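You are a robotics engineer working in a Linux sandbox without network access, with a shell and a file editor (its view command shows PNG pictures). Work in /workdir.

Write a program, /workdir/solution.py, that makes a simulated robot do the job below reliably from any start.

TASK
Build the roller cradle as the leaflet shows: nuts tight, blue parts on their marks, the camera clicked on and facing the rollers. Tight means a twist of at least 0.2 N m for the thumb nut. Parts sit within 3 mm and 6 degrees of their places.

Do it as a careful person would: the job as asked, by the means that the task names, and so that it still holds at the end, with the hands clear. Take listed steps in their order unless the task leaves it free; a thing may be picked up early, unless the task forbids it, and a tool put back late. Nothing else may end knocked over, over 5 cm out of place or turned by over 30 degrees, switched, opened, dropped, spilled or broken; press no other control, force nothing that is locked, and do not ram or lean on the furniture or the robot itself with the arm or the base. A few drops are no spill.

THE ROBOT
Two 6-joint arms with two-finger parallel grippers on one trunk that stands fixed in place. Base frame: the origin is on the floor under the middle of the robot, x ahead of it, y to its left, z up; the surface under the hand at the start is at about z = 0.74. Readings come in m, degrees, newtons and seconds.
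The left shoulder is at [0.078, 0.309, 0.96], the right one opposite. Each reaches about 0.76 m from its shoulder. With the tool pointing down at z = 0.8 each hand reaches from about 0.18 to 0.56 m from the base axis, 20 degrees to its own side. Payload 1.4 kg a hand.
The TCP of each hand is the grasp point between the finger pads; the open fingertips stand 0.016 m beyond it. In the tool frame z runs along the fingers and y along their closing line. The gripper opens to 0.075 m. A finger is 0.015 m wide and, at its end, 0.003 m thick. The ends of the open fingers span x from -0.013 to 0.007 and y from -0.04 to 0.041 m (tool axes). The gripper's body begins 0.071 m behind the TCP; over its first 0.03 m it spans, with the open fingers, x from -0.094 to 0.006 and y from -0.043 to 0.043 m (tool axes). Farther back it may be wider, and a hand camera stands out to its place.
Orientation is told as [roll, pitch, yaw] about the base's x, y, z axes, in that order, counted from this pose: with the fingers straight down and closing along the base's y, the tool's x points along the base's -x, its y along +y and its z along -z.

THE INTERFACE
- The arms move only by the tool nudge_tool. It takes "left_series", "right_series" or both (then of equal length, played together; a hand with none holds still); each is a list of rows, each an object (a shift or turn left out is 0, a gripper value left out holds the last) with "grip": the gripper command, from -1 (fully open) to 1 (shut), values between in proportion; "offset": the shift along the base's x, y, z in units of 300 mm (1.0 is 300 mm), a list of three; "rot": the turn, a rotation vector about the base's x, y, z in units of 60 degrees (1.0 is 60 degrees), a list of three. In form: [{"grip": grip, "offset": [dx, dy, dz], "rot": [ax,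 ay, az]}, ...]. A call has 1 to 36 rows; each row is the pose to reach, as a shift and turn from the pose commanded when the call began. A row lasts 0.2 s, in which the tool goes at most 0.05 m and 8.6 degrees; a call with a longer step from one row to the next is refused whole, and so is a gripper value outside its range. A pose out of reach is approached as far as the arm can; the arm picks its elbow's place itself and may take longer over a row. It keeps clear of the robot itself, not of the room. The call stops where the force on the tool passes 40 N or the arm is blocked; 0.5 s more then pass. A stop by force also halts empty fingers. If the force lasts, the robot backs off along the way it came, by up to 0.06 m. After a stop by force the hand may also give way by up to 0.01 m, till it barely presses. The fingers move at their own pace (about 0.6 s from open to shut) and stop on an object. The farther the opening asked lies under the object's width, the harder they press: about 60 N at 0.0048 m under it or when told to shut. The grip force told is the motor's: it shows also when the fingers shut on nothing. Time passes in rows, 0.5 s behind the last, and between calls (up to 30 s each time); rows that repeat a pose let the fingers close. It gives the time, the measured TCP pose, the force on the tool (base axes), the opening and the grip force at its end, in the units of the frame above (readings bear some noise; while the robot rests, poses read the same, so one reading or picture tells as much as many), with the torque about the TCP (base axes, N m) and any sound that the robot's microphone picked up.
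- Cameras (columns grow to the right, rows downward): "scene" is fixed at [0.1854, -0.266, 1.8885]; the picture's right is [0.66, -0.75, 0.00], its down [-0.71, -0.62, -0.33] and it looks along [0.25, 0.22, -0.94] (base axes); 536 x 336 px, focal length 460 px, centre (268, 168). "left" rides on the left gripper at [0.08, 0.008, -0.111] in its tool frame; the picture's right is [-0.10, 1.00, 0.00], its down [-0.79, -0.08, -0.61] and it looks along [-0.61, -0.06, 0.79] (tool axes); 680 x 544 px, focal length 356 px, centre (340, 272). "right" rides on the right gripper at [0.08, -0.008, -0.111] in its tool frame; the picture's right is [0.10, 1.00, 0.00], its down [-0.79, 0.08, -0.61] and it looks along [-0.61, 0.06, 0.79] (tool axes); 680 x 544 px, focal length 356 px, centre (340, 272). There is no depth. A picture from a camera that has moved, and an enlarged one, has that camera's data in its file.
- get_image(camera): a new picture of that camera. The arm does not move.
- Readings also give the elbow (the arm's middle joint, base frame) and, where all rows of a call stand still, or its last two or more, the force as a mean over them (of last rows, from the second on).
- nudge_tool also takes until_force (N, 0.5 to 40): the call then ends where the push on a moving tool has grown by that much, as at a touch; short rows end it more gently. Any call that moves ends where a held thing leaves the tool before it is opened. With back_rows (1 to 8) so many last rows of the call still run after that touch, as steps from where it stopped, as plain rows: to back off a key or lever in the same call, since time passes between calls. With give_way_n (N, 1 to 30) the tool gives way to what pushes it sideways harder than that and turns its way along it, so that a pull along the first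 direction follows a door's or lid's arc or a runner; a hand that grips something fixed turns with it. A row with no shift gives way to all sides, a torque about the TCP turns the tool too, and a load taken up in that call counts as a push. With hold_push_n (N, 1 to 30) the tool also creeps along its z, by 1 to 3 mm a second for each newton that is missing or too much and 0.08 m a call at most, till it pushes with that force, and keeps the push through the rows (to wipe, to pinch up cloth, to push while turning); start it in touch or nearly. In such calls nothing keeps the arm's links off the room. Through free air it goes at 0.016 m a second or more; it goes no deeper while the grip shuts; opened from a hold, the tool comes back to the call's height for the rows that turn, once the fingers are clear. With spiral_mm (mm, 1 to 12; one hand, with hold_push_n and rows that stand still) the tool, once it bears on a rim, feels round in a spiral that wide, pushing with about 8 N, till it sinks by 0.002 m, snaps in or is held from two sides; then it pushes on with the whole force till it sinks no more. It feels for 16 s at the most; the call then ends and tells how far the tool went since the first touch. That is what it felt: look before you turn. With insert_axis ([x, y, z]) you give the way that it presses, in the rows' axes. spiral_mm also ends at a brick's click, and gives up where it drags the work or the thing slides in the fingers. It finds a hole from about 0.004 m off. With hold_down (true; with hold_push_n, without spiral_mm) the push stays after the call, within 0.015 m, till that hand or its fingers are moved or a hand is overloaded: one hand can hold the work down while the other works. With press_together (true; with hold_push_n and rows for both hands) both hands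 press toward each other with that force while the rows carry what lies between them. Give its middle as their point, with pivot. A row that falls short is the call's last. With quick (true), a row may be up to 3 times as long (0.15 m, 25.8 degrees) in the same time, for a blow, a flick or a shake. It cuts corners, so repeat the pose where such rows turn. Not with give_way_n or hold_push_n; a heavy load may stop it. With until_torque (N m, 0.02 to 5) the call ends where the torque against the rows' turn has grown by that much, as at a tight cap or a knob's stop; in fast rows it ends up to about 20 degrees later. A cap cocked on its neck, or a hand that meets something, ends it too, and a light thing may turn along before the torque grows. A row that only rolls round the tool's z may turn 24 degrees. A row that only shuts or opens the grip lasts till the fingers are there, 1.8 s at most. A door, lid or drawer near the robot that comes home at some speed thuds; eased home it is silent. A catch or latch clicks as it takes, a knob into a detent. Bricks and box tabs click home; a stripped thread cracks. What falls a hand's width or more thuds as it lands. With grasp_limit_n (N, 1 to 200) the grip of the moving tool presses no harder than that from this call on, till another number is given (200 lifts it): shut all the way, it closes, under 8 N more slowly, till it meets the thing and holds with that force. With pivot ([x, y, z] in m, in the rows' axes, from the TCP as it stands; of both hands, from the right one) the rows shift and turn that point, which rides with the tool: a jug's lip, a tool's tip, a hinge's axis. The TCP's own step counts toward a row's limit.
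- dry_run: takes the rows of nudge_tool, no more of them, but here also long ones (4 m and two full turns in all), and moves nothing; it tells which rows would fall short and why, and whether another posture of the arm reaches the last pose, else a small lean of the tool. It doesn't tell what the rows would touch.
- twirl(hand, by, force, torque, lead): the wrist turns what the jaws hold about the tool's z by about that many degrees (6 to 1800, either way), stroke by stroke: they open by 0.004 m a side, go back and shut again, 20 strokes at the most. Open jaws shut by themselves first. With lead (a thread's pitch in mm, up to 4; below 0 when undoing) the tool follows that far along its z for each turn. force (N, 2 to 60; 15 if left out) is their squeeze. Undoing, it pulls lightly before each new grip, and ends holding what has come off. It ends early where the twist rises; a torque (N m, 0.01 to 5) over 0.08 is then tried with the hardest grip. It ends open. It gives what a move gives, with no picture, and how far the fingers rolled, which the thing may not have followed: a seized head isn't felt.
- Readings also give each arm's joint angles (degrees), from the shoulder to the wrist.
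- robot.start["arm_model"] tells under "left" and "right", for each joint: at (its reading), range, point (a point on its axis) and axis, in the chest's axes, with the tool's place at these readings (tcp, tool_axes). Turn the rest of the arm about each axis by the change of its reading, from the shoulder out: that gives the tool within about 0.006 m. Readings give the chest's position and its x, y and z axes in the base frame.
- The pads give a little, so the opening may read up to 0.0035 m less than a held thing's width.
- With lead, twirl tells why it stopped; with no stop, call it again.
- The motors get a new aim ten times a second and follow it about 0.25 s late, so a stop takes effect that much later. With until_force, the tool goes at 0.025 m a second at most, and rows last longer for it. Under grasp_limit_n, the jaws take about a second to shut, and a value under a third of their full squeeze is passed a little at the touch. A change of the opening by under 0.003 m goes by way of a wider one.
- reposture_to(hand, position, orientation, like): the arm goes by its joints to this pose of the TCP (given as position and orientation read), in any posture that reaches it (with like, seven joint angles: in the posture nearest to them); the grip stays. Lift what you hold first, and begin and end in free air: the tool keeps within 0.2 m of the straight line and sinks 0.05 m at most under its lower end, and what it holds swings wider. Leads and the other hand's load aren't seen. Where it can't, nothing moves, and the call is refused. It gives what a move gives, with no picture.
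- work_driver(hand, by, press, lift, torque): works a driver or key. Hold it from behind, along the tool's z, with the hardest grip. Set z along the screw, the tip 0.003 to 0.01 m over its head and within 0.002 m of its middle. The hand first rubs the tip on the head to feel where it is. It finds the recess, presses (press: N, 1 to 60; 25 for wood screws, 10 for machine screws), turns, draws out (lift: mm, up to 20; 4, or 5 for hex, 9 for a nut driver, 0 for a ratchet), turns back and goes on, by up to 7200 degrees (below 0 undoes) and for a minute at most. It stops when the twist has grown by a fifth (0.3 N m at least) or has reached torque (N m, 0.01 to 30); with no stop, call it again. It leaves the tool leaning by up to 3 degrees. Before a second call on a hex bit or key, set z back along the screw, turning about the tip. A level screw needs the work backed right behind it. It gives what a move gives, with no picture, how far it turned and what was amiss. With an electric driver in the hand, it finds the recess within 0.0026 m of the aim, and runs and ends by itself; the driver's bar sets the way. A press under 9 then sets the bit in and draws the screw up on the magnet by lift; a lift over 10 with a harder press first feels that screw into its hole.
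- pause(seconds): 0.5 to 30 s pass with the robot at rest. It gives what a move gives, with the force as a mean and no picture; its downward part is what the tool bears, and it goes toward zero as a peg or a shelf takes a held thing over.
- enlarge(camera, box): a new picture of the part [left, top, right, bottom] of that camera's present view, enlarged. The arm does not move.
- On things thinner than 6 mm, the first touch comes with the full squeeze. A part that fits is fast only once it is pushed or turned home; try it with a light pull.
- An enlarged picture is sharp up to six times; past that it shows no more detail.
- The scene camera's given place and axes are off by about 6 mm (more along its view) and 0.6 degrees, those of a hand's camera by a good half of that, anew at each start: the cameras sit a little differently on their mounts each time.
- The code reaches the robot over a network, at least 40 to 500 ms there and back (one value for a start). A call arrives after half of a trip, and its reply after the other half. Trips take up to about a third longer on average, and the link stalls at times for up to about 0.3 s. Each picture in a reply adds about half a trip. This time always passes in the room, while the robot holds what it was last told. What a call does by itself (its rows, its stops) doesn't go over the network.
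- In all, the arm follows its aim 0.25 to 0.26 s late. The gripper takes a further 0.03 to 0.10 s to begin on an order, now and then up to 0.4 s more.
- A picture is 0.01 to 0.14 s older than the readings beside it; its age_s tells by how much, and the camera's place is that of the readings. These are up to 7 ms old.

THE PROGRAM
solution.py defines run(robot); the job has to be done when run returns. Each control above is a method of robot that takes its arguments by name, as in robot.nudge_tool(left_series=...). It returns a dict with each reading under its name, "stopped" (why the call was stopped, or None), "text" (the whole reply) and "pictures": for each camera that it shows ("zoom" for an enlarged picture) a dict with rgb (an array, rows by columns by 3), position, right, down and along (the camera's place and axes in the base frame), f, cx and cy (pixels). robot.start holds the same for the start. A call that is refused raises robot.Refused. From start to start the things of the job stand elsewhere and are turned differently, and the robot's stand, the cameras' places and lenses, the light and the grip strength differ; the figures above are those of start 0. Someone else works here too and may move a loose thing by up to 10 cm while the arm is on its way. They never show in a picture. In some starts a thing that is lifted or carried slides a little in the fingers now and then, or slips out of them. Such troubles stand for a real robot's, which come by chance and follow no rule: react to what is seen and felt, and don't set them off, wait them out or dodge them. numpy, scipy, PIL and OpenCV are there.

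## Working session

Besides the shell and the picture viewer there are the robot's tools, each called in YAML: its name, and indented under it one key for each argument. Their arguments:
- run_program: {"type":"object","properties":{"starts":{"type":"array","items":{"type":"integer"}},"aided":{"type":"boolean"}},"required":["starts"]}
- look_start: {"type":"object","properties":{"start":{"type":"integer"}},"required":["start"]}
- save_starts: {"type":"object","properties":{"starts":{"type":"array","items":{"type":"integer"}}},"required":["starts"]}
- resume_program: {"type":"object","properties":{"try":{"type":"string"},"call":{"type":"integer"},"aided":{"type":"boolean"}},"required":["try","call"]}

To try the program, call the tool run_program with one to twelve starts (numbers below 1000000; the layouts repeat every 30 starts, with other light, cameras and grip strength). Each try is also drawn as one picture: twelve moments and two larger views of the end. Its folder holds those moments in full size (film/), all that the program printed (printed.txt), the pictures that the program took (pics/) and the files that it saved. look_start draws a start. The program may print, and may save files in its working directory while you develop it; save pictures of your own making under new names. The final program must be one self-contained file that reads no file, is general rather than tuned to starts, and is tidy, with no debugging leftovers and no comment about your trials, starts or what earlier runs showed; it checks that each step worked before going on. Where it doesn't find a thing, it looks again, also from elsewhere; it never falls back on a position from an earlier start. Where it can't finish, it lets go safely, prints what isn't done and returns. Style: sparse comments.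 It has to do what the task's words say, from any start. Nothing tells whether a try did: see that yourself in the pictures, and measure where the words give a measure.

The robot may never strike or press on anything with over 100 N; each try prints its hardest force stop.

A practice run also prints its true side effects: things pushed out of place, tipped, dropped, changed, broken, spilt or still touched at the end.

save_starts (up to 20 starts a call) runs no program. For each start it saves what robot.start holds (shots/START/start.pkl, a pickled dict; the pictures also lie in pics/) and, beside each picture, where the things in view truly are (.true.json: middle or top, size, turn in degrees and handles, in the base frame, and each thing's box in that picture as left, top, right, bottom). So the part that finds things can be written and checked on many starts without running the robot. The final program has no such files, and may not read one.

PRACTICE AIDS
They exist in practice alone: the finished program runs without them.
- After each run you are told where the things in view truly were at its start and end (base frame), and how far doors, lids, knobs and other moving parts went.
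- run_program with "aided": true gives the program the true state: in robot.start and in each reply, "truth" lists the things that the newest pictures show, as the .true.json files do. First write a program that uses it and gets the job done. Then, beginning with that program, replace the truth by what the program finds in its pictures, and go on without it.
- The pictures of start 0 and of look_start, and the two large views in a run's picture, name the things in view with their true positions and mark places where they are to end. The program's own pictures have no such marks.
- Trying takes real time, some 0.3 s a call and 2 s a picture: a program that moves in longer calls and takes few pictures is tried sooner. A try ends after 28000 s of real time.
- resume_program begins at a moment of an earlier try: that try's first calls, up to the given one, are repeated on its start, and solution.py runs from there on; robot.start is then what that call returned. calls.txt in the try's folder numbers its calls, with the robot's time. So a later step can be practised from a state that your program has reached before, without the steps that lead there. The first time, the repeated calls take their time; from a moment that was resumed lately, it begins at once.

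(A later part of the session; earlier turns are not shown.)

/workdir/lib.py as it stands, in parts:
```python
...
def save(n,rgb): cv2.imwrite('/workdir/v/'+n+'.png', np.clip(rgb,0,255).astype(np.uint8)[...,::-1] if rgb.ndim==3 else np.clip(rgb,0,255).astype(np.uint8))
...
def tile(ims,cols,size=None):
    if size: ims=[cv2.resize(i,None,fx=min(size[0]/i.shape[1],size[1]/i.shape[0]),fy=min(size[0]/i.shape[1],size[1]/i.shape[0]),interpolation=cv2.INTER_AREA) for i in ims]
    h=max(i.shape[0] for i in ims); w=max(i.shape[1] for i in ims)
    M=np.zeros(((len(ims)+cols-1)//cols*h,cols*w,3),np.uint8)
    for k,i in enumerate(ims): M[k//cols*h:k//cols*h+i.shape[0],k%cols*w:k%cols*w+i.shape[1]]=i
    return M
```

run_program:
  starts: [7,37,67,1,4,10,16,20,21,24,27,29]

```text
start 7: the program ran to its end; ended at 224 s after 154 calls; force stops 0; side effects: none; picture: runs/006_start7/film.png
truly, at the start (base frame, m): cradle bracket middle [0.594, 0.477, 0.76], turned -87.0 degrees; cradle bracket middle [0.298, 0.145, 0.76], turned -43.0 degrees; cradle bracket middle [0.247, -0.293, 0.76], turned -178.0 degrees; cradle bracket middle [0.587, -0.301, 0.76], turned 23.0 degrees; cradle rail middle [0.335, -0.075, 0.75], turned -104.0 degrees; roller saddle middle [0.49, 0.477, 0.767], turned 99.0 degrees; roller middle [0.357, -0.459, 0.77], turned -56.0 degrees; roller middle [0.398, -0.431, 0.77], turned -56.0 degrees; roller saddle middle [0.303, 0.237, 0.767], turned -93.0 degrees; roller middle [0.439, -0.403, 0.77], turned -56.0 degrees; roller middle [0.48, -0.374, 0.77], turned -56.0 degrees; end stop middle [0.357, 0.359, 0.79], turned 145.0 degrees; camera post middle [0.592, -0.071, 0.788], turned 150.0 degrees; thumb nut middle [0.575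, 0.167, 0.766], turned -111.0 degrees; thumb nut middle [0.607, 0.417, 0.766], turned -170.0 degrees; thumb nut middle [0.477, 0.24, 0.766], turned -173.0 degrees
truly, at the end (base frame, m): cradle bracket middle [0.594, 0.477, 0.76], turned -87.0 degrees; cradle bracket middle [0.298, 0.145, 0.76], turned -43.0 degrees; cradle bracket middle [0.247, -0.293, 0.76], turned -178.0 degrees; cradle bracket middle [0.587, -0.301, 0.76], turned 23.0 degrees; cradle rail middle [0.335, -0.075, 0.75], turned -104.0 degrees; roller saddle middle [0.49, 0.477, 0.767], turned 99.0 degrees; roller middle [0.357, -0.459, 0.77], turned -56.0 degrees; roller middle [0.398, -0.431, 0.77], turned -56.0 degrees; roller saddle middle [0.303, 0.237, 0.767], turned -93.0 degrees; roller middle [0.439, -0.403, 0.77], turned -56.0 degrees; roller middle [0.48, -0.374, 0.77], turned -56.0 degrees; end stop middle [0.357, 0.359, 0.79], turned 145.0 degrees; camera post middle [0.592, -0.071, 0.788], turned 150.0 degrees; thumb nut middle [0.575, 0.167, 0.766], turned -111.0 degrees; thumb nut middle [0.607, 0.417, 0.766], turned -170.0 degrees; thumb nut middle [0.477, 0.24, 0.766], turned -173.0 degrees
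9 (2.999320498301246, 0.10000000000002274, 0.10000000000002274)
real 245.65402269363403

start 37: the program ran to its end; ended at 210 s after 160 calls; force stops 0; side effects: none; picture: runs/006_start37/film.png
truly, at the start (base frame, m): cradle bracket middle [0.594, 0.477, 0.76], turned -87.0 degrees; cradle bracket middle [0.298, 0.145, 0.76], turned -43.0 degrees; cradle bracket middle [0.247, -0.293, 0.76], turned -178.0 degrees; cradle bracket middle [0.587, -0.301, 0.76], turned 23.0 degrees; cradle rail middle [0.335, -0.075, 0.75], turned -104.0 degrees; roller saddle middle [0.49, 0.477, 0.767], turned 99.0 degrees; roller middle [0.357, -0.459, 0.77], turned -56.0 degrees; roller middle [0.398, -0.431, 0.77], turned -56.0 degrees; roller saddle middle [0.303, 0.237, 0.767], turned -93.0 degrees; roller middle [0.439, -0.403, 0.77], turned -56.0 degrees; roller middle [0.48, -0.374, 0.77], turned -56.0 degrees; end stop middle [0.357, 0.359, 0.79], turned 145.0 degrees; camera post middle [0.592, -0.071, 0.788], turned 150.0 degrees; thumb nut middle [0.575, 0.167, 0.766], turned -111.0 degrees; thumb nut middle [0.607, 0.417, 0.766], turned -170.0 degrees; thumb nut middle [0.477, 0.24, 0.766], turned -173.0 degrees
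truly, at the end (base frame, m): cradle bracket middle [0.594, 0.477, 0.76], turned -87.0 degrees; cradle bracket middle [0.298, 0.145, 0.76], turned -43.0 degrees; cradle bracket middle [0.247, -0.293, 0.76], turned -178.0 degrees; cradle bracket middle [0.587, -0.301, 0.76], turned 23.0 degrees; cradle rail middle [0.335, -0.075, 0.75], turned -104.0 degrees; roller saddle middle [0.49, 0.477, 0.767], turned 99.0 degrees; roller middle [0.357, -0.459, 0.77], turned -56.0 degrees; roller middle [0.398, -0.431, 0.77], turned -56.0 degrees; roller saddle middle [0.303, 0.237, 0.767], turned -93.0 degrees; roller middle [0.439, -0.403, 0.77], turned -56.0 degrees; roller middle [0.48, -0.374, 0.77], turned -56.0 degrees; end stop middle [0.357, 0.359, 0.79], turned 145.0 degrees; camera post middle [0.592, -0.071, 0.788], turned 150.0 degrees; thumb nut middle [0.575, 0.167, 0.766], turned -111.0 degrees; thumb nut middle [0.607, 0.417, 0.766], turned -170.0 degrees; thumb nut middle [0.477, 0.24, 0.766], turned -173.0 degrees
15 (3.9997833622183707, 0.0, 0.0)
real 240.0420913696289

start 67: the program ran to its end; ended at 203 s after 158 calls; force stops 0; side effects: none; picture: runs/006_start67/film.png
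truly, at the start (base frame, m): cradle bracket middle [0.594, 0.477, 0.76], turned -87.0 degrees; cradle bracket middle [0.298, 0.145, 0.76], turned -43.0 degrees; cradle bracket middle [0.247, -0.293, 0.76], turned -178.0 degrees; cradle bracket middle [0.587, -0.301, 0.76], turned 23.0 degrees; cradle rail middle [0.335, -0.075, 0.75], turned -104.0 degrees; roller saddle middle [0.49, 0.477, 0.767], turned 99.0 degrees; roller middle [0.357, -0.459, 0.77], turned -56.0 degrees; roller middle [0.398, -0.431, 0.77], turned -56.0 degrees; roller saddle middle [0.303, 0.237, 0.767], turned -93.0 degrees; roller middle [0.439, -0.403, 0.77], turned -56.0 degrees; roller middle [0.48, -0.374, 0.77], turned -56.0 degrees; end stop middle [0.357, 0.359, 0.79], turned 145.0 degrees; camera post middle [0.592, -0.071, 0.788], turned 150.0 degrees; thumb nut middle [0.575, 0.167, 0.766], turned -111.0 degrees; thumb nut middle [0.607, 0.417, 0.766], turned -170.0 degrees; thumb nut middle [0.477, 0.24, 0.766], turned -173.0 degrees
truly, at the end (base frame, m): cradle bracket middle [0.594, 0.477, 0.76], turned -87.0 degrees; cradle bracket middle [0.298, 0.145, 0.76], turned -43.0 degrees; cradle bracket middle [0.247, -0.293, 0.76], turned -178.0 degrees; cradle bracket middle [0.587, -0.301, 0.76], turned 23.0 degrees; cradle rail middle [0.335, -0.075, 0.75], turned -104.0 degrees; roller saddle middle [0.49, 0.477, 0.767], turned 99.0 degrees; roller middle [0.357, -0.459, 0.77], turned -56.0 degrees; roller middle [0.398, -0.431, 0.77], turned -56.0 degrees; roller saddle middle [0.303, 0.237, 0.767], turned -93.0 degrees; roller middle [0.439, -0.403, 0.77], turned -56.0 degrees; roller middle [0.48, -0.374, 0.77], turned -56.0 degrees; end stop middle [0.357, 0.359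, 0.79], turned 145.0 degrees; camera post middle [0.592, -0.071, 0.788], turned 150.0 degrees; thumb nut middle [0.575, 0.167, 0.766], turned -111.0 degrees; thumb nut middle [0.607, 0.417, 0.766], turned -170.0 degrees; thumb nut middle [0.477, 0.24, 0.766], turned -173.0 degrees
12 (3.9997833622183707, 0.0, 0.0)
real 227.43703603744507

start 1: the program crashed; ended at 6 s after 13 calls; force stops 0; side effects: none; picture: runs/006_start1/film.png
truly, at the start (base frame, m): cradle bracket middle [0.435, 0.041, 0.76], turned -104.0 degrees; cradle bracket middle [0.583, 0.169, 0.76], turned -148.0 degrees; cradle bracket middle [0.561, -0.356, 0.76], turned -148.0 degrees; cradle bracket middle [0.633, -0.321, 0.76], turned -102.0 degrees; cradle rail middle [0.338, -0.166, 0.75], turned -98.0 degrees; roller saddle middle [0.69, 0.052, 0.767], turned 57.0 degrees; roller middle [0.433, -0.459, 0.77], turned -126.0 degrees; roller middle [0.473, -0.488, 0.77], turned -126.0 degrees; roller saddle middle [0.443, 0.125, 0.767], turned 159.0 degrees; roller middle [0.514, -0.518, 0.77], turned -126.0 degrees; roller middle [0.554, -0.548, 0.77], turned -126.0 degrees; end stop middle [0.479, 0.203, 0.79], turned -173.0 degrees; camera post middle [0.372, -0.383, 0.788], turned 20.0 degrees; thumb nut middle [0.693, 0.356, 0.766], turned -1.0 degrees; thumb nut middle [0.4, 0.318, 0.766], turned 58.0 degrees; thumb nut middle [0.543, -0.134, 0.778], turned -161.0 degrees
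truly, at the end (base frame, m): cradle bracket middle [0.435, 0.041, 0.76], turned -104.0 degrees; cradle bracket middle [0.583, 0.169, 0.76], turned -148.0 degrees; cradle bracket middle [0.561, -0.356, 0.76], turned -148.0 degrees; cradle bracket middle [0.633, -0.321, 0.76], turned -102.0 degrees; cradle rail middle [0.338, -0.166, 0.75], turned -98.0 degrees; roller saddle middle [0.69, 0.052, 0.767], turned 57.0 degrees; roller middle [0.433, -0.459, 0.77], turned -126.0 degrees; roller middle [0.473, -0.488, 0.77], turned -126.0 degrees; roller saddle middle [0.443, 0.125, 0.767], turned 159.0 degrees; roller middle [0.514, -0.518, 0.77], turned -126.0 degrees; roller middle [0.554, -0.548, 0.77], turned -126.0 degrees; end stop middle [0.479, 0.203, 0.79], turned -173.0 degrees; camera post middle [0.372, -0.383, 0.788], turned 20.0 degrees; thumb nut middle [0.693, 0.356, 0.766], turned -1.0 degrees; thumb nut middle [0.4, 0.318, 0.766], turned 58.0 degrees; thumb nut middle [0.543, -0.134, 0.778], turned -161.0 degrees
10 (3.9997833622183707, 0.0, 0.0)
Traceback (most recent call last):
  File "solution.py", line 34, in run
    a=arms[h]; a.to(tool([.36,sg*.3,.93],0,-25))
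               ~~~~^^^^^^^^^^^^^^^^^^^^^^^^^^^^^
  File "/workdir/exp0.py", line 29, in to
    q,m=inverse(s.side,T); assert m>0,(q/DEG,m); return s.joint(q,**k)
                                  ^^^
AssertionError: (array([ 0.    , 40.428 , 70.5732, 93.9988,  0.    ,  0.    ]), np.float64(-0.1046992015720356))

start 4: the program crashed; ended at 9 s after 14 calls; force stops 0; side effects: none; picture: runs/006_start4/film.png
truly, at the start (base frame, m): cradle bracket middle [0.269, 0.396, 0.76], turned 140.0 degrees; cradle bracket middle [0.337, 0.131, 0.76], turned -113.0 degrees; cradle bracket middle [0.474, -0.335, 0.76], turned -96.0 degrees; cradle bracket middle [0.384, -0.269, 0.76], turned 77.0 degrees; cradle rail middle [0.27, -0.101, 0.75], turned 89.0 degrees; roller saddle middle [0.343, 0.362, 0.767], turned 0.0 degrees; roller middle [0.41, -0.496, 0.77], turned -71.0 degrees; roller middle [0.458, -0.48, 0.77], turned -71.0 degrees; roller saddle middle [0.442, 0.4, 0.767], turned 159.0 degrees; roller middle [0.505, -0.464, 0.77], turned -71.0 degrees; roller middle [0.553, -0.448, 0.77], turned -71.0 degrees; end stop middle [0.331, 0.213, 0.79], turned 162.0 degrees; camera post middle [0.351, -0.367, 0.788], turned -144.0 degrees; thumb nut middle [0.585, 0.326, 0.766], turned -96.0 degrees; thumb nut middle [0.519, 0.18, 0.766], turned -52.0 degrees; thumb nut middle [0.33, 0.022, 0.766], turned 165.0 degrees
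truly, at the end (base frame, m): cradle bracket middle [0.269, 0.396, 0.76], turned 140.0 degrees; cradle bracket middle [0.337, 0.131, 0.76], turned -113.0 degrees; cradle bracket middle [0.474, -0.335, 0.76], turned -96.0 degrees; cradle bracket middle [0.384, -0.269, 0.76], turned 77.0 degrees; cradle rail middle [0.27, -0.101, 0.75], turned 89.0 degrees; roller saddle middle [0.343, 0.362, 0.767], turned 0.0 degrees; roller middle [0.41, -0.496, 0.77], turned -71.0 degrees; roller middle [0.458, -0.48, 0.77], turned -71.0 degrees; roller saddle middle [0.442, 0.4, 0.767], turned 159.0 degrees; roller middle [0.505, -0.464, 0.77], turned -71.0 degrees; roller middle [0.553, -0.448, 0.77], turned -71.0 degrees; end stop middle [0.331, 0.213, 0.79], turned 162.0 degrees; camera post middle [0.351, -0.367, 0.788], turned -144.0 degrees; thumb nut middle [0.585, 0.326, 0.766], turned -96.0 degrees; thumb nut middle [0.519, 0.18, 0.766], turned -52.0 degrees; thumb nut middle [0.33, 0.022, 0.766], turned 165.0 degrees
11 (4.0, 0.0, 0.0)
Traceback (most recent call last):
  File "solution.py", line 34, in run
    a=arms[h]; a.to(tool([.36,sg*.3,.93],0,-25))
               ~~~~^^^^^^^^^^^^^^^^^^^^^^^^^^^^^
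  File "/workdir/exp0.py", line 29, in to
    q,m=inverse(s.side,T); assert m>0,(q/DEG,m); return s.joint(q,**k)
                                  ^^^
AssertionError: (array([ 0.    , 40.428 , 70.5732, 93.9988,  0.    ,  0.    ]), np.float64(-0.1046992015720356))

start 10: the program crashed; ended at 8 s after 13 calls; force stops 0; side effects: none; picture: runs/006_start10/film.png
truly, at the start (base frame, m): cradle bracket middle [0.559, 0.201, 0.76], turned -118.0 degrees; cradle bracket middle [0.432, 0.17, 0.76], turned -98.0 degrees; cradle bracket middle [0.532, -0.285, 0.76], turned 14.0 degrees; cradle bracket middle [0.376, -0.257, 0.76], turned 85.0 degrees; cradle rail middle [0.333, -0.031, 0.75], turned 90.0 degrees; roller saddle middle [0.594, -0.017, 0.767], turned 120.0 degrees; roller middle [0.382, -0.385, 0.77], turned -87.0 degrees; roller middle [0.432, -0.383, 0.77], turned -87.0 degrees; roller saddle middle [0.318, 0.345, 0.767], turned -76.0 degrees; roller middle [0.482, -0.38, 0.77], turned -87.0 degrees; roller middle [0.532, -0.378, 0.77], turned -87.0 degrees; end stop middle [0.374, 0.258, 0.79], turned 28.0 degrees; camera post middle [0.694, -0.355, 0.788], turned -48.0 degrees; thumb nut middle [0.639, 0.366, 0.766], turned -76.0 degrees; thumb nut middle [0.429, 0.422, 0.766], turned 10.0 degrees; thumb nut middle [0.345, 0.19, 0.766], turned -98.0 degrees
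truly, at the end (base frame, m): cradle bracket middle [0.559, 0.201, 0.76], turned -118.0 degrees; cradle bracket middle [0.432, 0.17, 0.76], turned -98.0 degrees; cradle bracket middle [0.532, -0.285, 0.76], turned 14.0 degrees; cradle bracket middle [0.376, -0.257, 0.76], turned 85.0 degrees; cradle rail middle [0.333, -0.031, 0.75], turned 90.0 degrees; roller saddle middle [0.594, -0.017, 0.767], turned 120.0 degrees; roller middle [0.382, -0.385, 0.77], turned -87.0 degrees; roller middle [0.432, -0.383, 0.77], turned -87.0 degrees; roller saddle middle [0.318, 0.345, 0.767], turned -76.0 degrees; roller middle [0.482, -0.38, 0.77], turned -87.0 degrees; roller middle [0.532, -0.378, 0.77], turned -87.0 degrees; end stop middle [0.374, 0.258, 0.79], turned 28.0 degrees; camera post middle [0.694, -0.355, 0.788], turned -48.0 degrees; thumb nut middle [0.639, 0.366, 0.766], turned -76.0 degrees; thumb nut middle [0.429, 0.422, 0.766], turned 10.0 degrees; thumb nut middle [0.345, 0.19, 0.766], turned -98.0 degrees
10 (3.9997833622183707, 0.0, 0.0)
Traceback (most recent call last):
  File "solution.py", line 34, in run
    a=arms[h]; a.to(tool([.36,sg*.3,.93],0,-25))
               ~~~~^^^^^^^^^^^^^^^^^^^^^^^^^^^^^
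  File "/workdir/exp0.py", line 29, in to
    q,m=inverse(s.side,T); assert m>0,(q/DEG,m); return s.joint(q,**k)
                                  ^^^
AssertionError: (array([ 0.    , 40.428 , 70.5732, 93.9988,  0.    ,  0.    ]), np.float64(-0.1046992015720356))

start 16: the program crashed; ended at 9 s after 13 calls; force stops 0; side effects: none; picture: runs/006_start16/film.png
truly, at the start (base frame, m): cradle bracket middle [0.343, 0.342, 0.76], turned -120.0 degrees; cradle bracket middle [0.61, 0.046, 0.76], turned -168.0 degrees; cradle bracket middle [0.704, -0.505, 0.76], turned 33.0 degrees; cradle bracket middle [0.556, -0.337, 0.76], turned 156.0 degrees; cradle rail middle [0.354, -0.055, 0.75], turned 63.0 degrees; roller saddle middle [0.6, -0.042, 0.767], turned 102.0 degrees; roller middle [0.411, -0.478, 0.77], turned -95.0 degrees; roller middle [0.461, -0.482, 0.77], turned -95.0 degrees; roller saddle middle [0.425, 0.365, 0.767], turned 44.0 degrees; roller middle [0.511, -0.487, 0.77], turned -95.0 degrees; roller middle [0.56, -0.491, 0.77], turned -95.0 degrees; end stop middle [0.4, 0.265, 0.79], turned -135.0 degrees; camera post middle [0.355, -0.29, 0.788], turned 92.0 degrees; thumb nut middle [0.281, 0.239, 0.766], turned 136.0 degrees; thumb nut middle [0.649, 0.365, 0.766], turned 134.0 degrees; thumb nut middle [0.646, 0.26, 0.766], turned -66.0 degrees
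truly, at the end (base frame, m): cradle bracket middle [0.343, 0.342, 0.76], turned -120.0 degrees; cradle bracket middle [0.61, 0.046, 0.76], turned -168.0 degrees; cradle bracket middle [0.704, -0.505, 0.76], turned 33.0 degrees; cradle bracket middle [0.556, -0.337, 0.76], turned 156.0 degrees; cradle rail middle [0.354, -0.055, 0.75], turned 63.0 degrees; roller saddle middle [0.6, -0.042, 0.767], turned 102.0 degrees; roller middle [0.411, -0.478, 0.77], turned -95.0 degrees; roller middle [0.461, -0.482, 0.77], turned -95.0 degrees; roller saddle middle [0.425, 0.365, 0.767], turned 44.0 degrees; roller middle [0.511, -0.487, 0.77], turned -95.0 degrees; roller middle [0.56, -0.491, 0.77], turned -95.0 degrees; end stop middle [0.4, 0.265, 0.79], turned -135.0 degrees; camera post middle [0.355, -0.29, 0.788], turned 92.0 degrees; thumb nut middle [0.281, 0.239, 0.766], turned 136.0 degrees; thumb nut middle [0.649, 0.365, 0.766], turned 134.0 degrees; thumb nut middle [0.646, 0.26, 0.766], turned -66.0 degrees
10 (3.9997833622183707, 0.0, 0.0)
Traceback (most recent call last):
  File "solution.py", line 34, in run
    a=arms[h]; a.to(tool([.36,sg*.3,.93],0,-25))
               ~~~~^^^^^^^^^^^^^^^^^^^^^^^^^^^^^
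  File "/workdir/exp0.py", line 29, in to
    q,m=inverse(s.side,T); assert m>0,(q/DEG,m); return s.joint(q,**k)
                                  ^^^
AssertionError: (array([ 0.    , 40.428 , 70.5732, 93.9988,  0.    ,  0.    ]), np.float64(-0.1046992015720356))

start 20: the program crashed; ended at 7 s after 17 calls; force stops 0; side effects: none; picture: runs/006_start20/film.png
truly, at the start (base frame, m): cradle bracket middle [0.592, 0.219, 0.76], turned -9.0 degrees; cradle bracket middle [0.384, 0.023, 0.76], turned 109.0 degrees; cradle bracket middle [0.454, -0.279, 0.76], turned -179.0 degrees; cradle bracket middle [0.684, 0.042, 0.76], turned 41.0 degrees; cradle rail middle [0.45, -0.027, 0.75], turned 94.0 degrees; roller saddle middle [0.773, 0.201, 0.767], turned 11.0 degrees; roller middle [0.495, -0.381, 0.77], turned -88.0 degrees; roller middle [0.545, -0.379, 0.77], turned -88.0 degrees; roller saddle middle [0.488, 0.373, 0.767], turned -179.0 degrees; roller middle [0.595, -0.377, 0.77], turned -88.0 degrees; roller middle [0.645, -0.375, 0.77], turned -88.0 degrees; end stop middle [0.363, 0.278, 0.79], turned 167.0 degrees; camera post middle [0.543, -0.462, 0.788], turned 51.0 degrees; thumb nut middle [0.484, 0.195, 0.766], turned 174.0 degrees; thumb nut middle [0.478, 0.272, 0.766], turned -98.0 degrees; thumb nut middle [0.408, 0.391, 0.766], turned -136.0 degrees
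truly, at the end (base frame, m): cradle bracket middle [0.592, 0.219, 0.76], turned -9.0 degrees; cradle bracket middle [0.384, 0.023, 0.76], turned 109.0 degrees; cradle bracket middle [0.454, -0.279, 0.76], turned -179.0 degrees; cradle bracket middle [0.684, 0.042, 0.76], turned 41.0 degrees; cradle rail middle [0.45, -0.027, 0.75], turned 94.0 degrees; roller saddle middle [0.773, 0.201, 0.767], turned 11.0 degrees; roller middle [0.495, -0.381, 0.77], turned -88.0 degrees; roller middle [0.545, -0.379, 0.77], turned -88.0 degrees; roller saddle middle [0.488, 0.373, 0.767], turned -179.0 degrees; roller middle [0.595, -0.377, 0.77], turned -88.0 degrees; roller middle [0.645, -0.375, 0.77], turned -88.0 degrees; end stop middle [0.363, 0.278, 0.79], turned 167.0 degrees; camera post middle [0.543, -0.462, 0.788], turned 51.0 degrees; thumb nut middle [0.484, 0.195, 0.766], turned 174.0 degrees; thumb nut middle [0.478, 0.272, 0.766], turned -98.0 degrees; thumb nut middle [0.408, 0.391, 0.766], turned -136.0 degrees
14 (4.000292568753657, 0.0, 0.0)
Traceback (most recent call last):
  File "solution.py", line 34, in run
    a=arms[h]; a.to(tool([.36,sg*.3,.93],0,-25))
               ~~~~^^^^^^^^^^^^^^^^^^^^^^^^^^^^^
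  File "/workdir/exp0.py", line 29, in to
    q,m=inverse(s.side,T); assert m>0,(q/DEG,m); return s.joint(q,**k)
                                  ^^^
AssertionError: (array([ 0.    , 40.428 , 70.5732, 93.9988,  0.    ,  0.    ]), np.float64(-0.1046992015720356))

start 21: the program crashed; ended at 8 s after 16 calls; force stops 0; side effects: none; picture: runs/006_start21/film.png
truly, at the start (base frame, m): cradle bracket middle [0.403, 0.425, 0.76], turned 126.0 degrees; cradle bracket middle [0.631, 0.323, 0.76], turned 156.0 degrees; cradle bracket middle [0.631, 0.026, 0.76], turned -34.0 degrees; cradle bracket middle [0.757, -0.295, 0.76], turned -16.0 degrees; cradle rail middle [0.325, 0.119, 0.75], turned -95.0 degrees; roller saddle middle [0.409, 0.539, 0.767], turned -64.0 degrees; roller middle [0.451, -0.353, 0.77], turned -79.0 degrees; roller middle [0.5, -0.343, 0.77], turned -79.0 degrees; roller saddle middle [0.702, 0.46, 0.767], turned 66.0 degrees; roller middle [0.549, -0.334, 0.77], turned -79.0 degrees; roller middle [0.598, -0.324, 0.77], turned -79.0 degrees; end stop middle [0.559, 0.288, 0.79], turned 31.0 degrees; camera post middle [0.45, -0.171, 0.788], turned 82.0 degrees; thumb nut middle [0.549, 0.161, 0.778], turned 176.0 degrees; thumb nut middle [0.638, 0.248, 0.766], turned 48.0 degrees; thumb nut middle [0.313, 0.381, 0.766], turned 124.0 degrees
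truly, at the end (base frame, m): cradle bracket middle [0.403, 0.425, 0.76], turned 126.0 degrees; cradle bracket middle [0.631, 0.323, 0.76], turned 156.0 degrees; cradle bracket middle [0.631, 0.026, 0.76], turned -34.0 degrees; cradle bracket middle [0.757, -0.295, 0.76], turned -16.0 degrees; cradle rail middle [0.325, 0.119, 0.75], turned -95.0 degrees; roller saddle middle [0.409, 0.539, 0.767], turned -64.0 degrees; roller middle [0.451, -0.353, 0.77], turned -79.0 degrees; roller middle [0.5, -0.343, 0.77], turned -79.0 degrees; roller saddle middle [0.702, 0.46, 0.767], turned 66.0 degrees; roller middle [0.549, -0.334, 0.77], turned -79.0 degrees; roller middle [0.598, -0.324, 0.77], turned -79.0 degrees; end stop middle [0.559, 0.288, 0.79], turned 31.0 degrees; camera post middle [0.45, -0.171, 0.788], turned 82.0 degrees; thumb nut middle [0.549, 0.161, 0.778], turned 176.0 degrees; thumb nut middle [0.638, 0.248, 0.766], turned 48.0 degrees; thumb nut middle [0.313, 0.381, 0.766], turned 124.0 degrees
13 (3.9997833622183707, 0.0, 0.0)
Traceback (most recent call last):
  File "solution.py", line 34, in run
    a=arms[h]; a.to(tool([.36,sg*.3,.93],0,-25))
               ~~~~^^^^^^^^^^^^^^^^^^^^^^^^^^^^^
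  File "/workdir/exp0.py", line 29, in to
    q,m=inverse(s.side,T); assert m>0,(q/DEG,m); return s.joint(q,**k)
                                  ^^^
AssertionError: (array([ 0.    , 40.428 , 70.5732, 93.9988,  0.    ,  0.    ]), np.float64(-0.1046992015720356))

start 24: the program crashed; ended at 8 s after 14 calls; force stops 0; side effects: none; picture: runs/006_start24/film.png
truly, at the start (base frame, m): cradle bracket middle [0.62, -0.123, 0.76], turned 124.0 degrees; cradle bracket middle [0.623, -0.029, 0.76], turned -56.0 degrees; cradle bracket middle [0.69, -0.379, 0.76], turned -58.0 degrees; cradle bracket middle [0.409, -0.634, 0.76], turned 85.0 degrees; cradle rail middle [0.368, -0.119, 0.75], turned -87.0 degrees; roller saddle middle [0.327, 0.301, 0.767], turned -67.0 degrees; roller middle [0.347, -0.448, 0.77], turned -64.0 degrees; roller middle [0.392, -0.426, 0.77], turned -64.0 degrees; roller saddle middle [0.302, 0.132, 0.767], turned -169.0 degrees; roller middle [0.437, -0.404, 0.77], turned -64.0 degrees; roller middle [0.482, -0.381, 0.77], turned -64.0 degrees; end stop middle [0.574, 0.094, 0.79], turned 45.0 degrees; camera post middle [0.295, -0.11, 0.788], turned 169.0 degrees; thumb nut middle [0.407, -0.031, 0.752], turned 104.0 degrees; thumb nut middle [0.515, 0.346, 0.766], turned -32.0 degrees; thumb nut middle [0.683, 0.193, 0.766], turned -111.0 degrees
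truly, at the end (base frame, m): cradle bracket middle [0.62, -0.123, 0.76], turned 124.0 degrees; cradle bracket middle [0.623, -0.029, 0.76], turned -56.0 degrees; cradle bracket middle [0.69, -0.379, 0.76], turned -58.0 degrees; cradle bracket middle [0.409, -0.634, 0.76], turned 85.0 degrees; cradle rail middle [0.368, -0.119, 0.75], turned -87.0 degrees; roller saddle middle [0.327, 0.301, 0.767], turned -67.0 degrees; roller middle [0.347, -0.448, 0.77], turned -64.0 degrees; roller middle [0.392, -0.426, 0.77], turned -64.0 degrees; roller saddle middle [0.302, 0.132, 0.767], turned -169.0 degrees; roller middle [0.437, -0.404, 0.77], turned -64.0 degrees; roller middle [0.482, -0.381, 0.77], turned -64.0 degrees; end stop middle [0.574, 0.094, 0.79], turned 45.0 degrees; camera post middle [0.295, -0.11, 0.788], turned 169.0 degrees; thumb nut middle [0.407, -0.031, 0.752], turned 104.0 degrees; thumb nut middle [0.515, 0.346, 0.766], turned -32.0 degrees; thumb nut middle [0.683, 0.193, 0.766], turned -111.0 degrees
11 (3.9997833622183707, 0.0, 0.0)
Traceback (most recent call last):
  File "solution.py", line 34, in run
    a=arms[h]; a.to(tool([.36,sg*.3,.93],0,-25))
               ~~~~^^^^^^^^^^^^^^^^^^^^^^^^^^^^^
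  File "/workdir/exp0.py", line 29, in to
    q,m=inverse(s.side,T); assert m>0,(q/DEG,m); return s.joint(q,**k)
                                  ^^^
AssertionError: (array([ 0.    , 40.428 , 70.5732, 93.9988,  0.    ,  0.    ]), np.float64(-0.1046992015720356))

start 27: the program crashed; ended at 13 s after 12 calls; force stops 0; side effects: none; picture: runs/006_start27/film.png
truly, at the start (base frame, m): cradle bracket middle [0.673, 0.219, 0.76], turned -59.0 degrees; cradle bracket middle [0.435, 0.211, 0.76], turned -88.0 degrees; cradle bracket middle [0.691, -0.315, 0.76], turned -6.0 degrees; cradle bracket middle [0.794, -0.347, 0.76], turned -17.0 degrees; cradle rail middle [0.426, -0.138, 0.75], turned 94.0 degrees; roller saddle middle [0.575, 0.232, 0.767], turned 37.0 degrees; roller middle [0.475, -0.366, 0.77], turned -107.0 degrees; roller middle [0.523, -0.38, 0.77], turned -107.0 degrees; roller saddle middle [0.559, 0.407, 0.767], turned -35.0 degrees; roller middle [0.571, -0.395, 0.77], turned -107.0 degrees; roller middle [0.618, -0.409, 0.77], turned -107.0 degrees; end stop middle [0.427, 0.376, 0.79], turned 83.0 degrees; camera post middle [0.362, -0.165, 0.788], turned -108.0 degrees; thumb nut middle [0.572, 0.084, 0.778], turned -162.0 degrees; thumb nut middle [0.665, 0.335, 0.778], turned -35.0 degrees; thumb nut middle [0.515, 0.48, 0.766], turned 78.0 degrees
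truly, at the end (base frame, m): cradle bracket middle [0.673, 0.219, 0.76], turned -59.0 degrees; cradle bracket middle [0.435, 0.211, 0.76], turned -88.0 degrees; cradle bracket middle [0.691, -0.315, 0.76], turned -6.0 degrees; cradle bracket middle [0.794, -0.347, 0.76], turned -17.0 degrees; cradle rail middle [0.426, -0.138, 0.75], turned 94.0 degrees; roller saddle middle [0.575, 0.232, 0.767], turned 37.0 degrees; roller middle [0.475, -0.366, 0.77], turned -107.0 degrees; roller middle [0.523, -0.38, 0.77], turned -107.0 degrees; roller saddle middle [0.559, 0.407, 0.767], turned -35.0 degrees; roller middle [0.571, -0.395, 0.77], turned -107.0 degrees; roller middle [0.618, -0.409, 0.77], turned -107.0 degrees; end stop middle [0.427, 0.376, 0.79], turned 83.0 degrees; camera post middle [0.362, -0.165, 0.788], turned -108.0 degrees; thumb nut middle [0.572, 0.084, 0.778], turned -162.0 degrees; thumb nut middle [0.665, 0.335, 0.778], turned -35.0 degrees; thumb nut middle [0.515, 0.48, 0.766], turned 78.0 degrees
9 (2.9993500866551126, 0.10000000000002274, 0.10000000000002274)
Traceback (most recent call last):
  File "solution.py", line 34, in run
    a=arms[h]; a.to(tool([.36,sg*.3,.93],0,-25))
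               ~~~~^^^^^^^^^^^^^^^^^^^^^^^^^^^^^
  File "/workdir/exp0.py", line 29, in to
    q,m=inverse(s.side,T); assert m>0,(q/DEG,m); return s.joint(q,**k)
                                  ^^^
AssertionError: (array([ 0.    , 40.428 , 70.5732, 93.9988,  0.    ,  0.    ]), np.float64(-0.1046992015720356))

start 29: the program crashed; ended at 5 s after 12 calls; force stops 0; side effects: none; picture: runs/006_start29/film.png
truly, at the start (base frame, m): cradle bracket middle [0.335, 0.19, 0.76], turned 94.0 degrees; cradle bracket middle [0.501, 0.474, 0.76], turned 117.0 degrees; cradle bracket middle [0.294, -0.367, 0.76], turned -80.0 degrees; cradle bracket middle [0.415, -0.441, 0.76], turned 94.0 degrees; cradle rail middle [0.387, -0.121, 0.75], turned -83.0 degrees; roller saddle middle [0.306, 0.276, 0.767], turned 151.0 degrees; roller middle [0.52, -0.409, 0.77], turned -109.0 degrees; roller middle [0.567, -0.426, 0.77], turned -109.0 degrees; roller saddle middle [0.587, 0.075, 0.767], turned -46.0 degrees; roller middle [0.614, -0.442, 0.77], turned -109.0 degrees; roller middle [0.662, -0.459, 0.77], turned -109.0 degrees; end stop middle [0.386, 0.291, 0.79], turned 115.0 degrees; camera post middle [0.616, -0.177, 0.788], turned 20.0 degrees; thumb nut middle [0.677, 0.342, 0.766], turned -135.0 degrees; thumb nut middle [0.414, 0.126, 0.752], turned -16.0 degrees; thumb nut middle [0.419, 0.442, 0.766], turned -44.0 degrees
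truly, at the end (base frame, m): cradle bracket middle [0.335, 0.19, 0.76], turned 94.0 degrees; cradle bracket middle [0.501, 0.474, 0.76], turned 117.0 degrees; cradle bracket middle [0.294, -0.367, 0.76], turned -80.0 degrees; cradle bracket middle [0.415, -0.441, 0.76], turned 94.0 degrees; cradle rail middle [0.387, -0.121, 0.75], turned -83.0 degrees; roller saddle middle [0.306, 0.276, 0.767], turned 151.0 degrees; roller middle [0.52, -0.409, 0.77], turned -109.0 degrees; roller middle [0.567, -0.426, 0.77], turned -109.0 degrees; roller saddle middle [0.587, 0.075, 0.767], turned -46.0 degrees; roller middle [0.614, -0.442, 0.77], turned -109.0 degrees; roller middle [0.662, -0.459, 0.77], turned -109.0 degrees; end stop middle [0.386, 0.291, 0.79], turned 115.0 degrees; camera post middle [0.616, -0.177, 0.788], turned 20.0 degrees; thumb nut middle [0.677, 0.342, 0.766], turned -135.0 degrees; thumb nut middle [0.414, 0.126, 0.752], turned -16.0 degrees; thumb nut middle [0.419, 0.442, 0.766], turned -44.0 degrees
9 (2.9997646505060014, 0.10000000000002274, 0.10000000000002274)
Traceback (most recent call last):
  File "solution.py", line 34, in run
    a=arms[h]; a.to(tool([.36,sg*.3,.93],0,-25))
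               ~~~~^^^^^^^^^^^^^^^^^^^^^^^^^^^^^
  File "/workdir/exp0.py", line 29, in to
    q,m=inverse(s.side,T); assert m>0,(q/DEG,m); return s.joint(q,**k)
                                  ^^^
AssertionError: (array([ 0.    , 40.428 , 70.5732, 93.9988,  0.    ,  0.    ]), np.float64(-0.1046992015720356))
```

```bash
cd /workdir && stat -c '%y %n' runs/006*/mosaic.pkl | cut -c12-19,36- | sort | tr '\n' ' '; python3 -c "
from lib import *
for st in (7,37,67):
    L=[l for l in pickle.load(open(f'runs/006_start{st}/log.pkl','rb')) if l[0]=='pic']
    for h in ('left','right'):
        print(st,h,np.median([np.median(np.abs(cv2.Laplacian(l[4]['rgb'].astype(np.float32),-1))) for l in L if l[1]==h]))
L=[l for l in pickle.load(open(f'runs/006_start37/log.pkl','rb')) if l[0]=='pic']
g=lambda n:[(l[4]['rgb'][:,70:614]*1.3).clip(0,255).astype(np.uint8) for l in L if l[5]==n]
save('a',tile(g('saddle')+g('bracket')[:3]+g('nut')[:2],4,(480,480)))
save('b',tile(g('stop')[:6]+g('post')[:6],4,(480,480)))
save('c',tile(g('camera')[:5]+g('roller')[:5]+g('rail')[:2],4,(480,480)))
"
```

```text
22:29:15 runs/006_start7/mosaic.pkl 22:29:17 runs/006_start10/mosaic.pkl 22:29:19 runs/006_start37/mosaic.pkl 22:29:21 runs/006_start24/mosaic.pkl 22:29:43 runs/006_start29/mosaic.pkl 22:29:47 runs/006_start67/mosaic.pkl 22:29:48 runs/006_start21/mosaic.pkl 22:29:53 runs/006_start4/mosaic.pkl 22:30:20 runs/006_start1/mosaic.pkl 22:30:21 runs/006_start16/mosaic.pkl 22:30:22 runs/006_start20/mosaic.pkl 22:30:28 runs/006_start27/mosaic.pkl 7 left 5.0
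7 right 2.0
37 left 2.0
37 right 3.0
67 left 2.0
67 right 3.0
```

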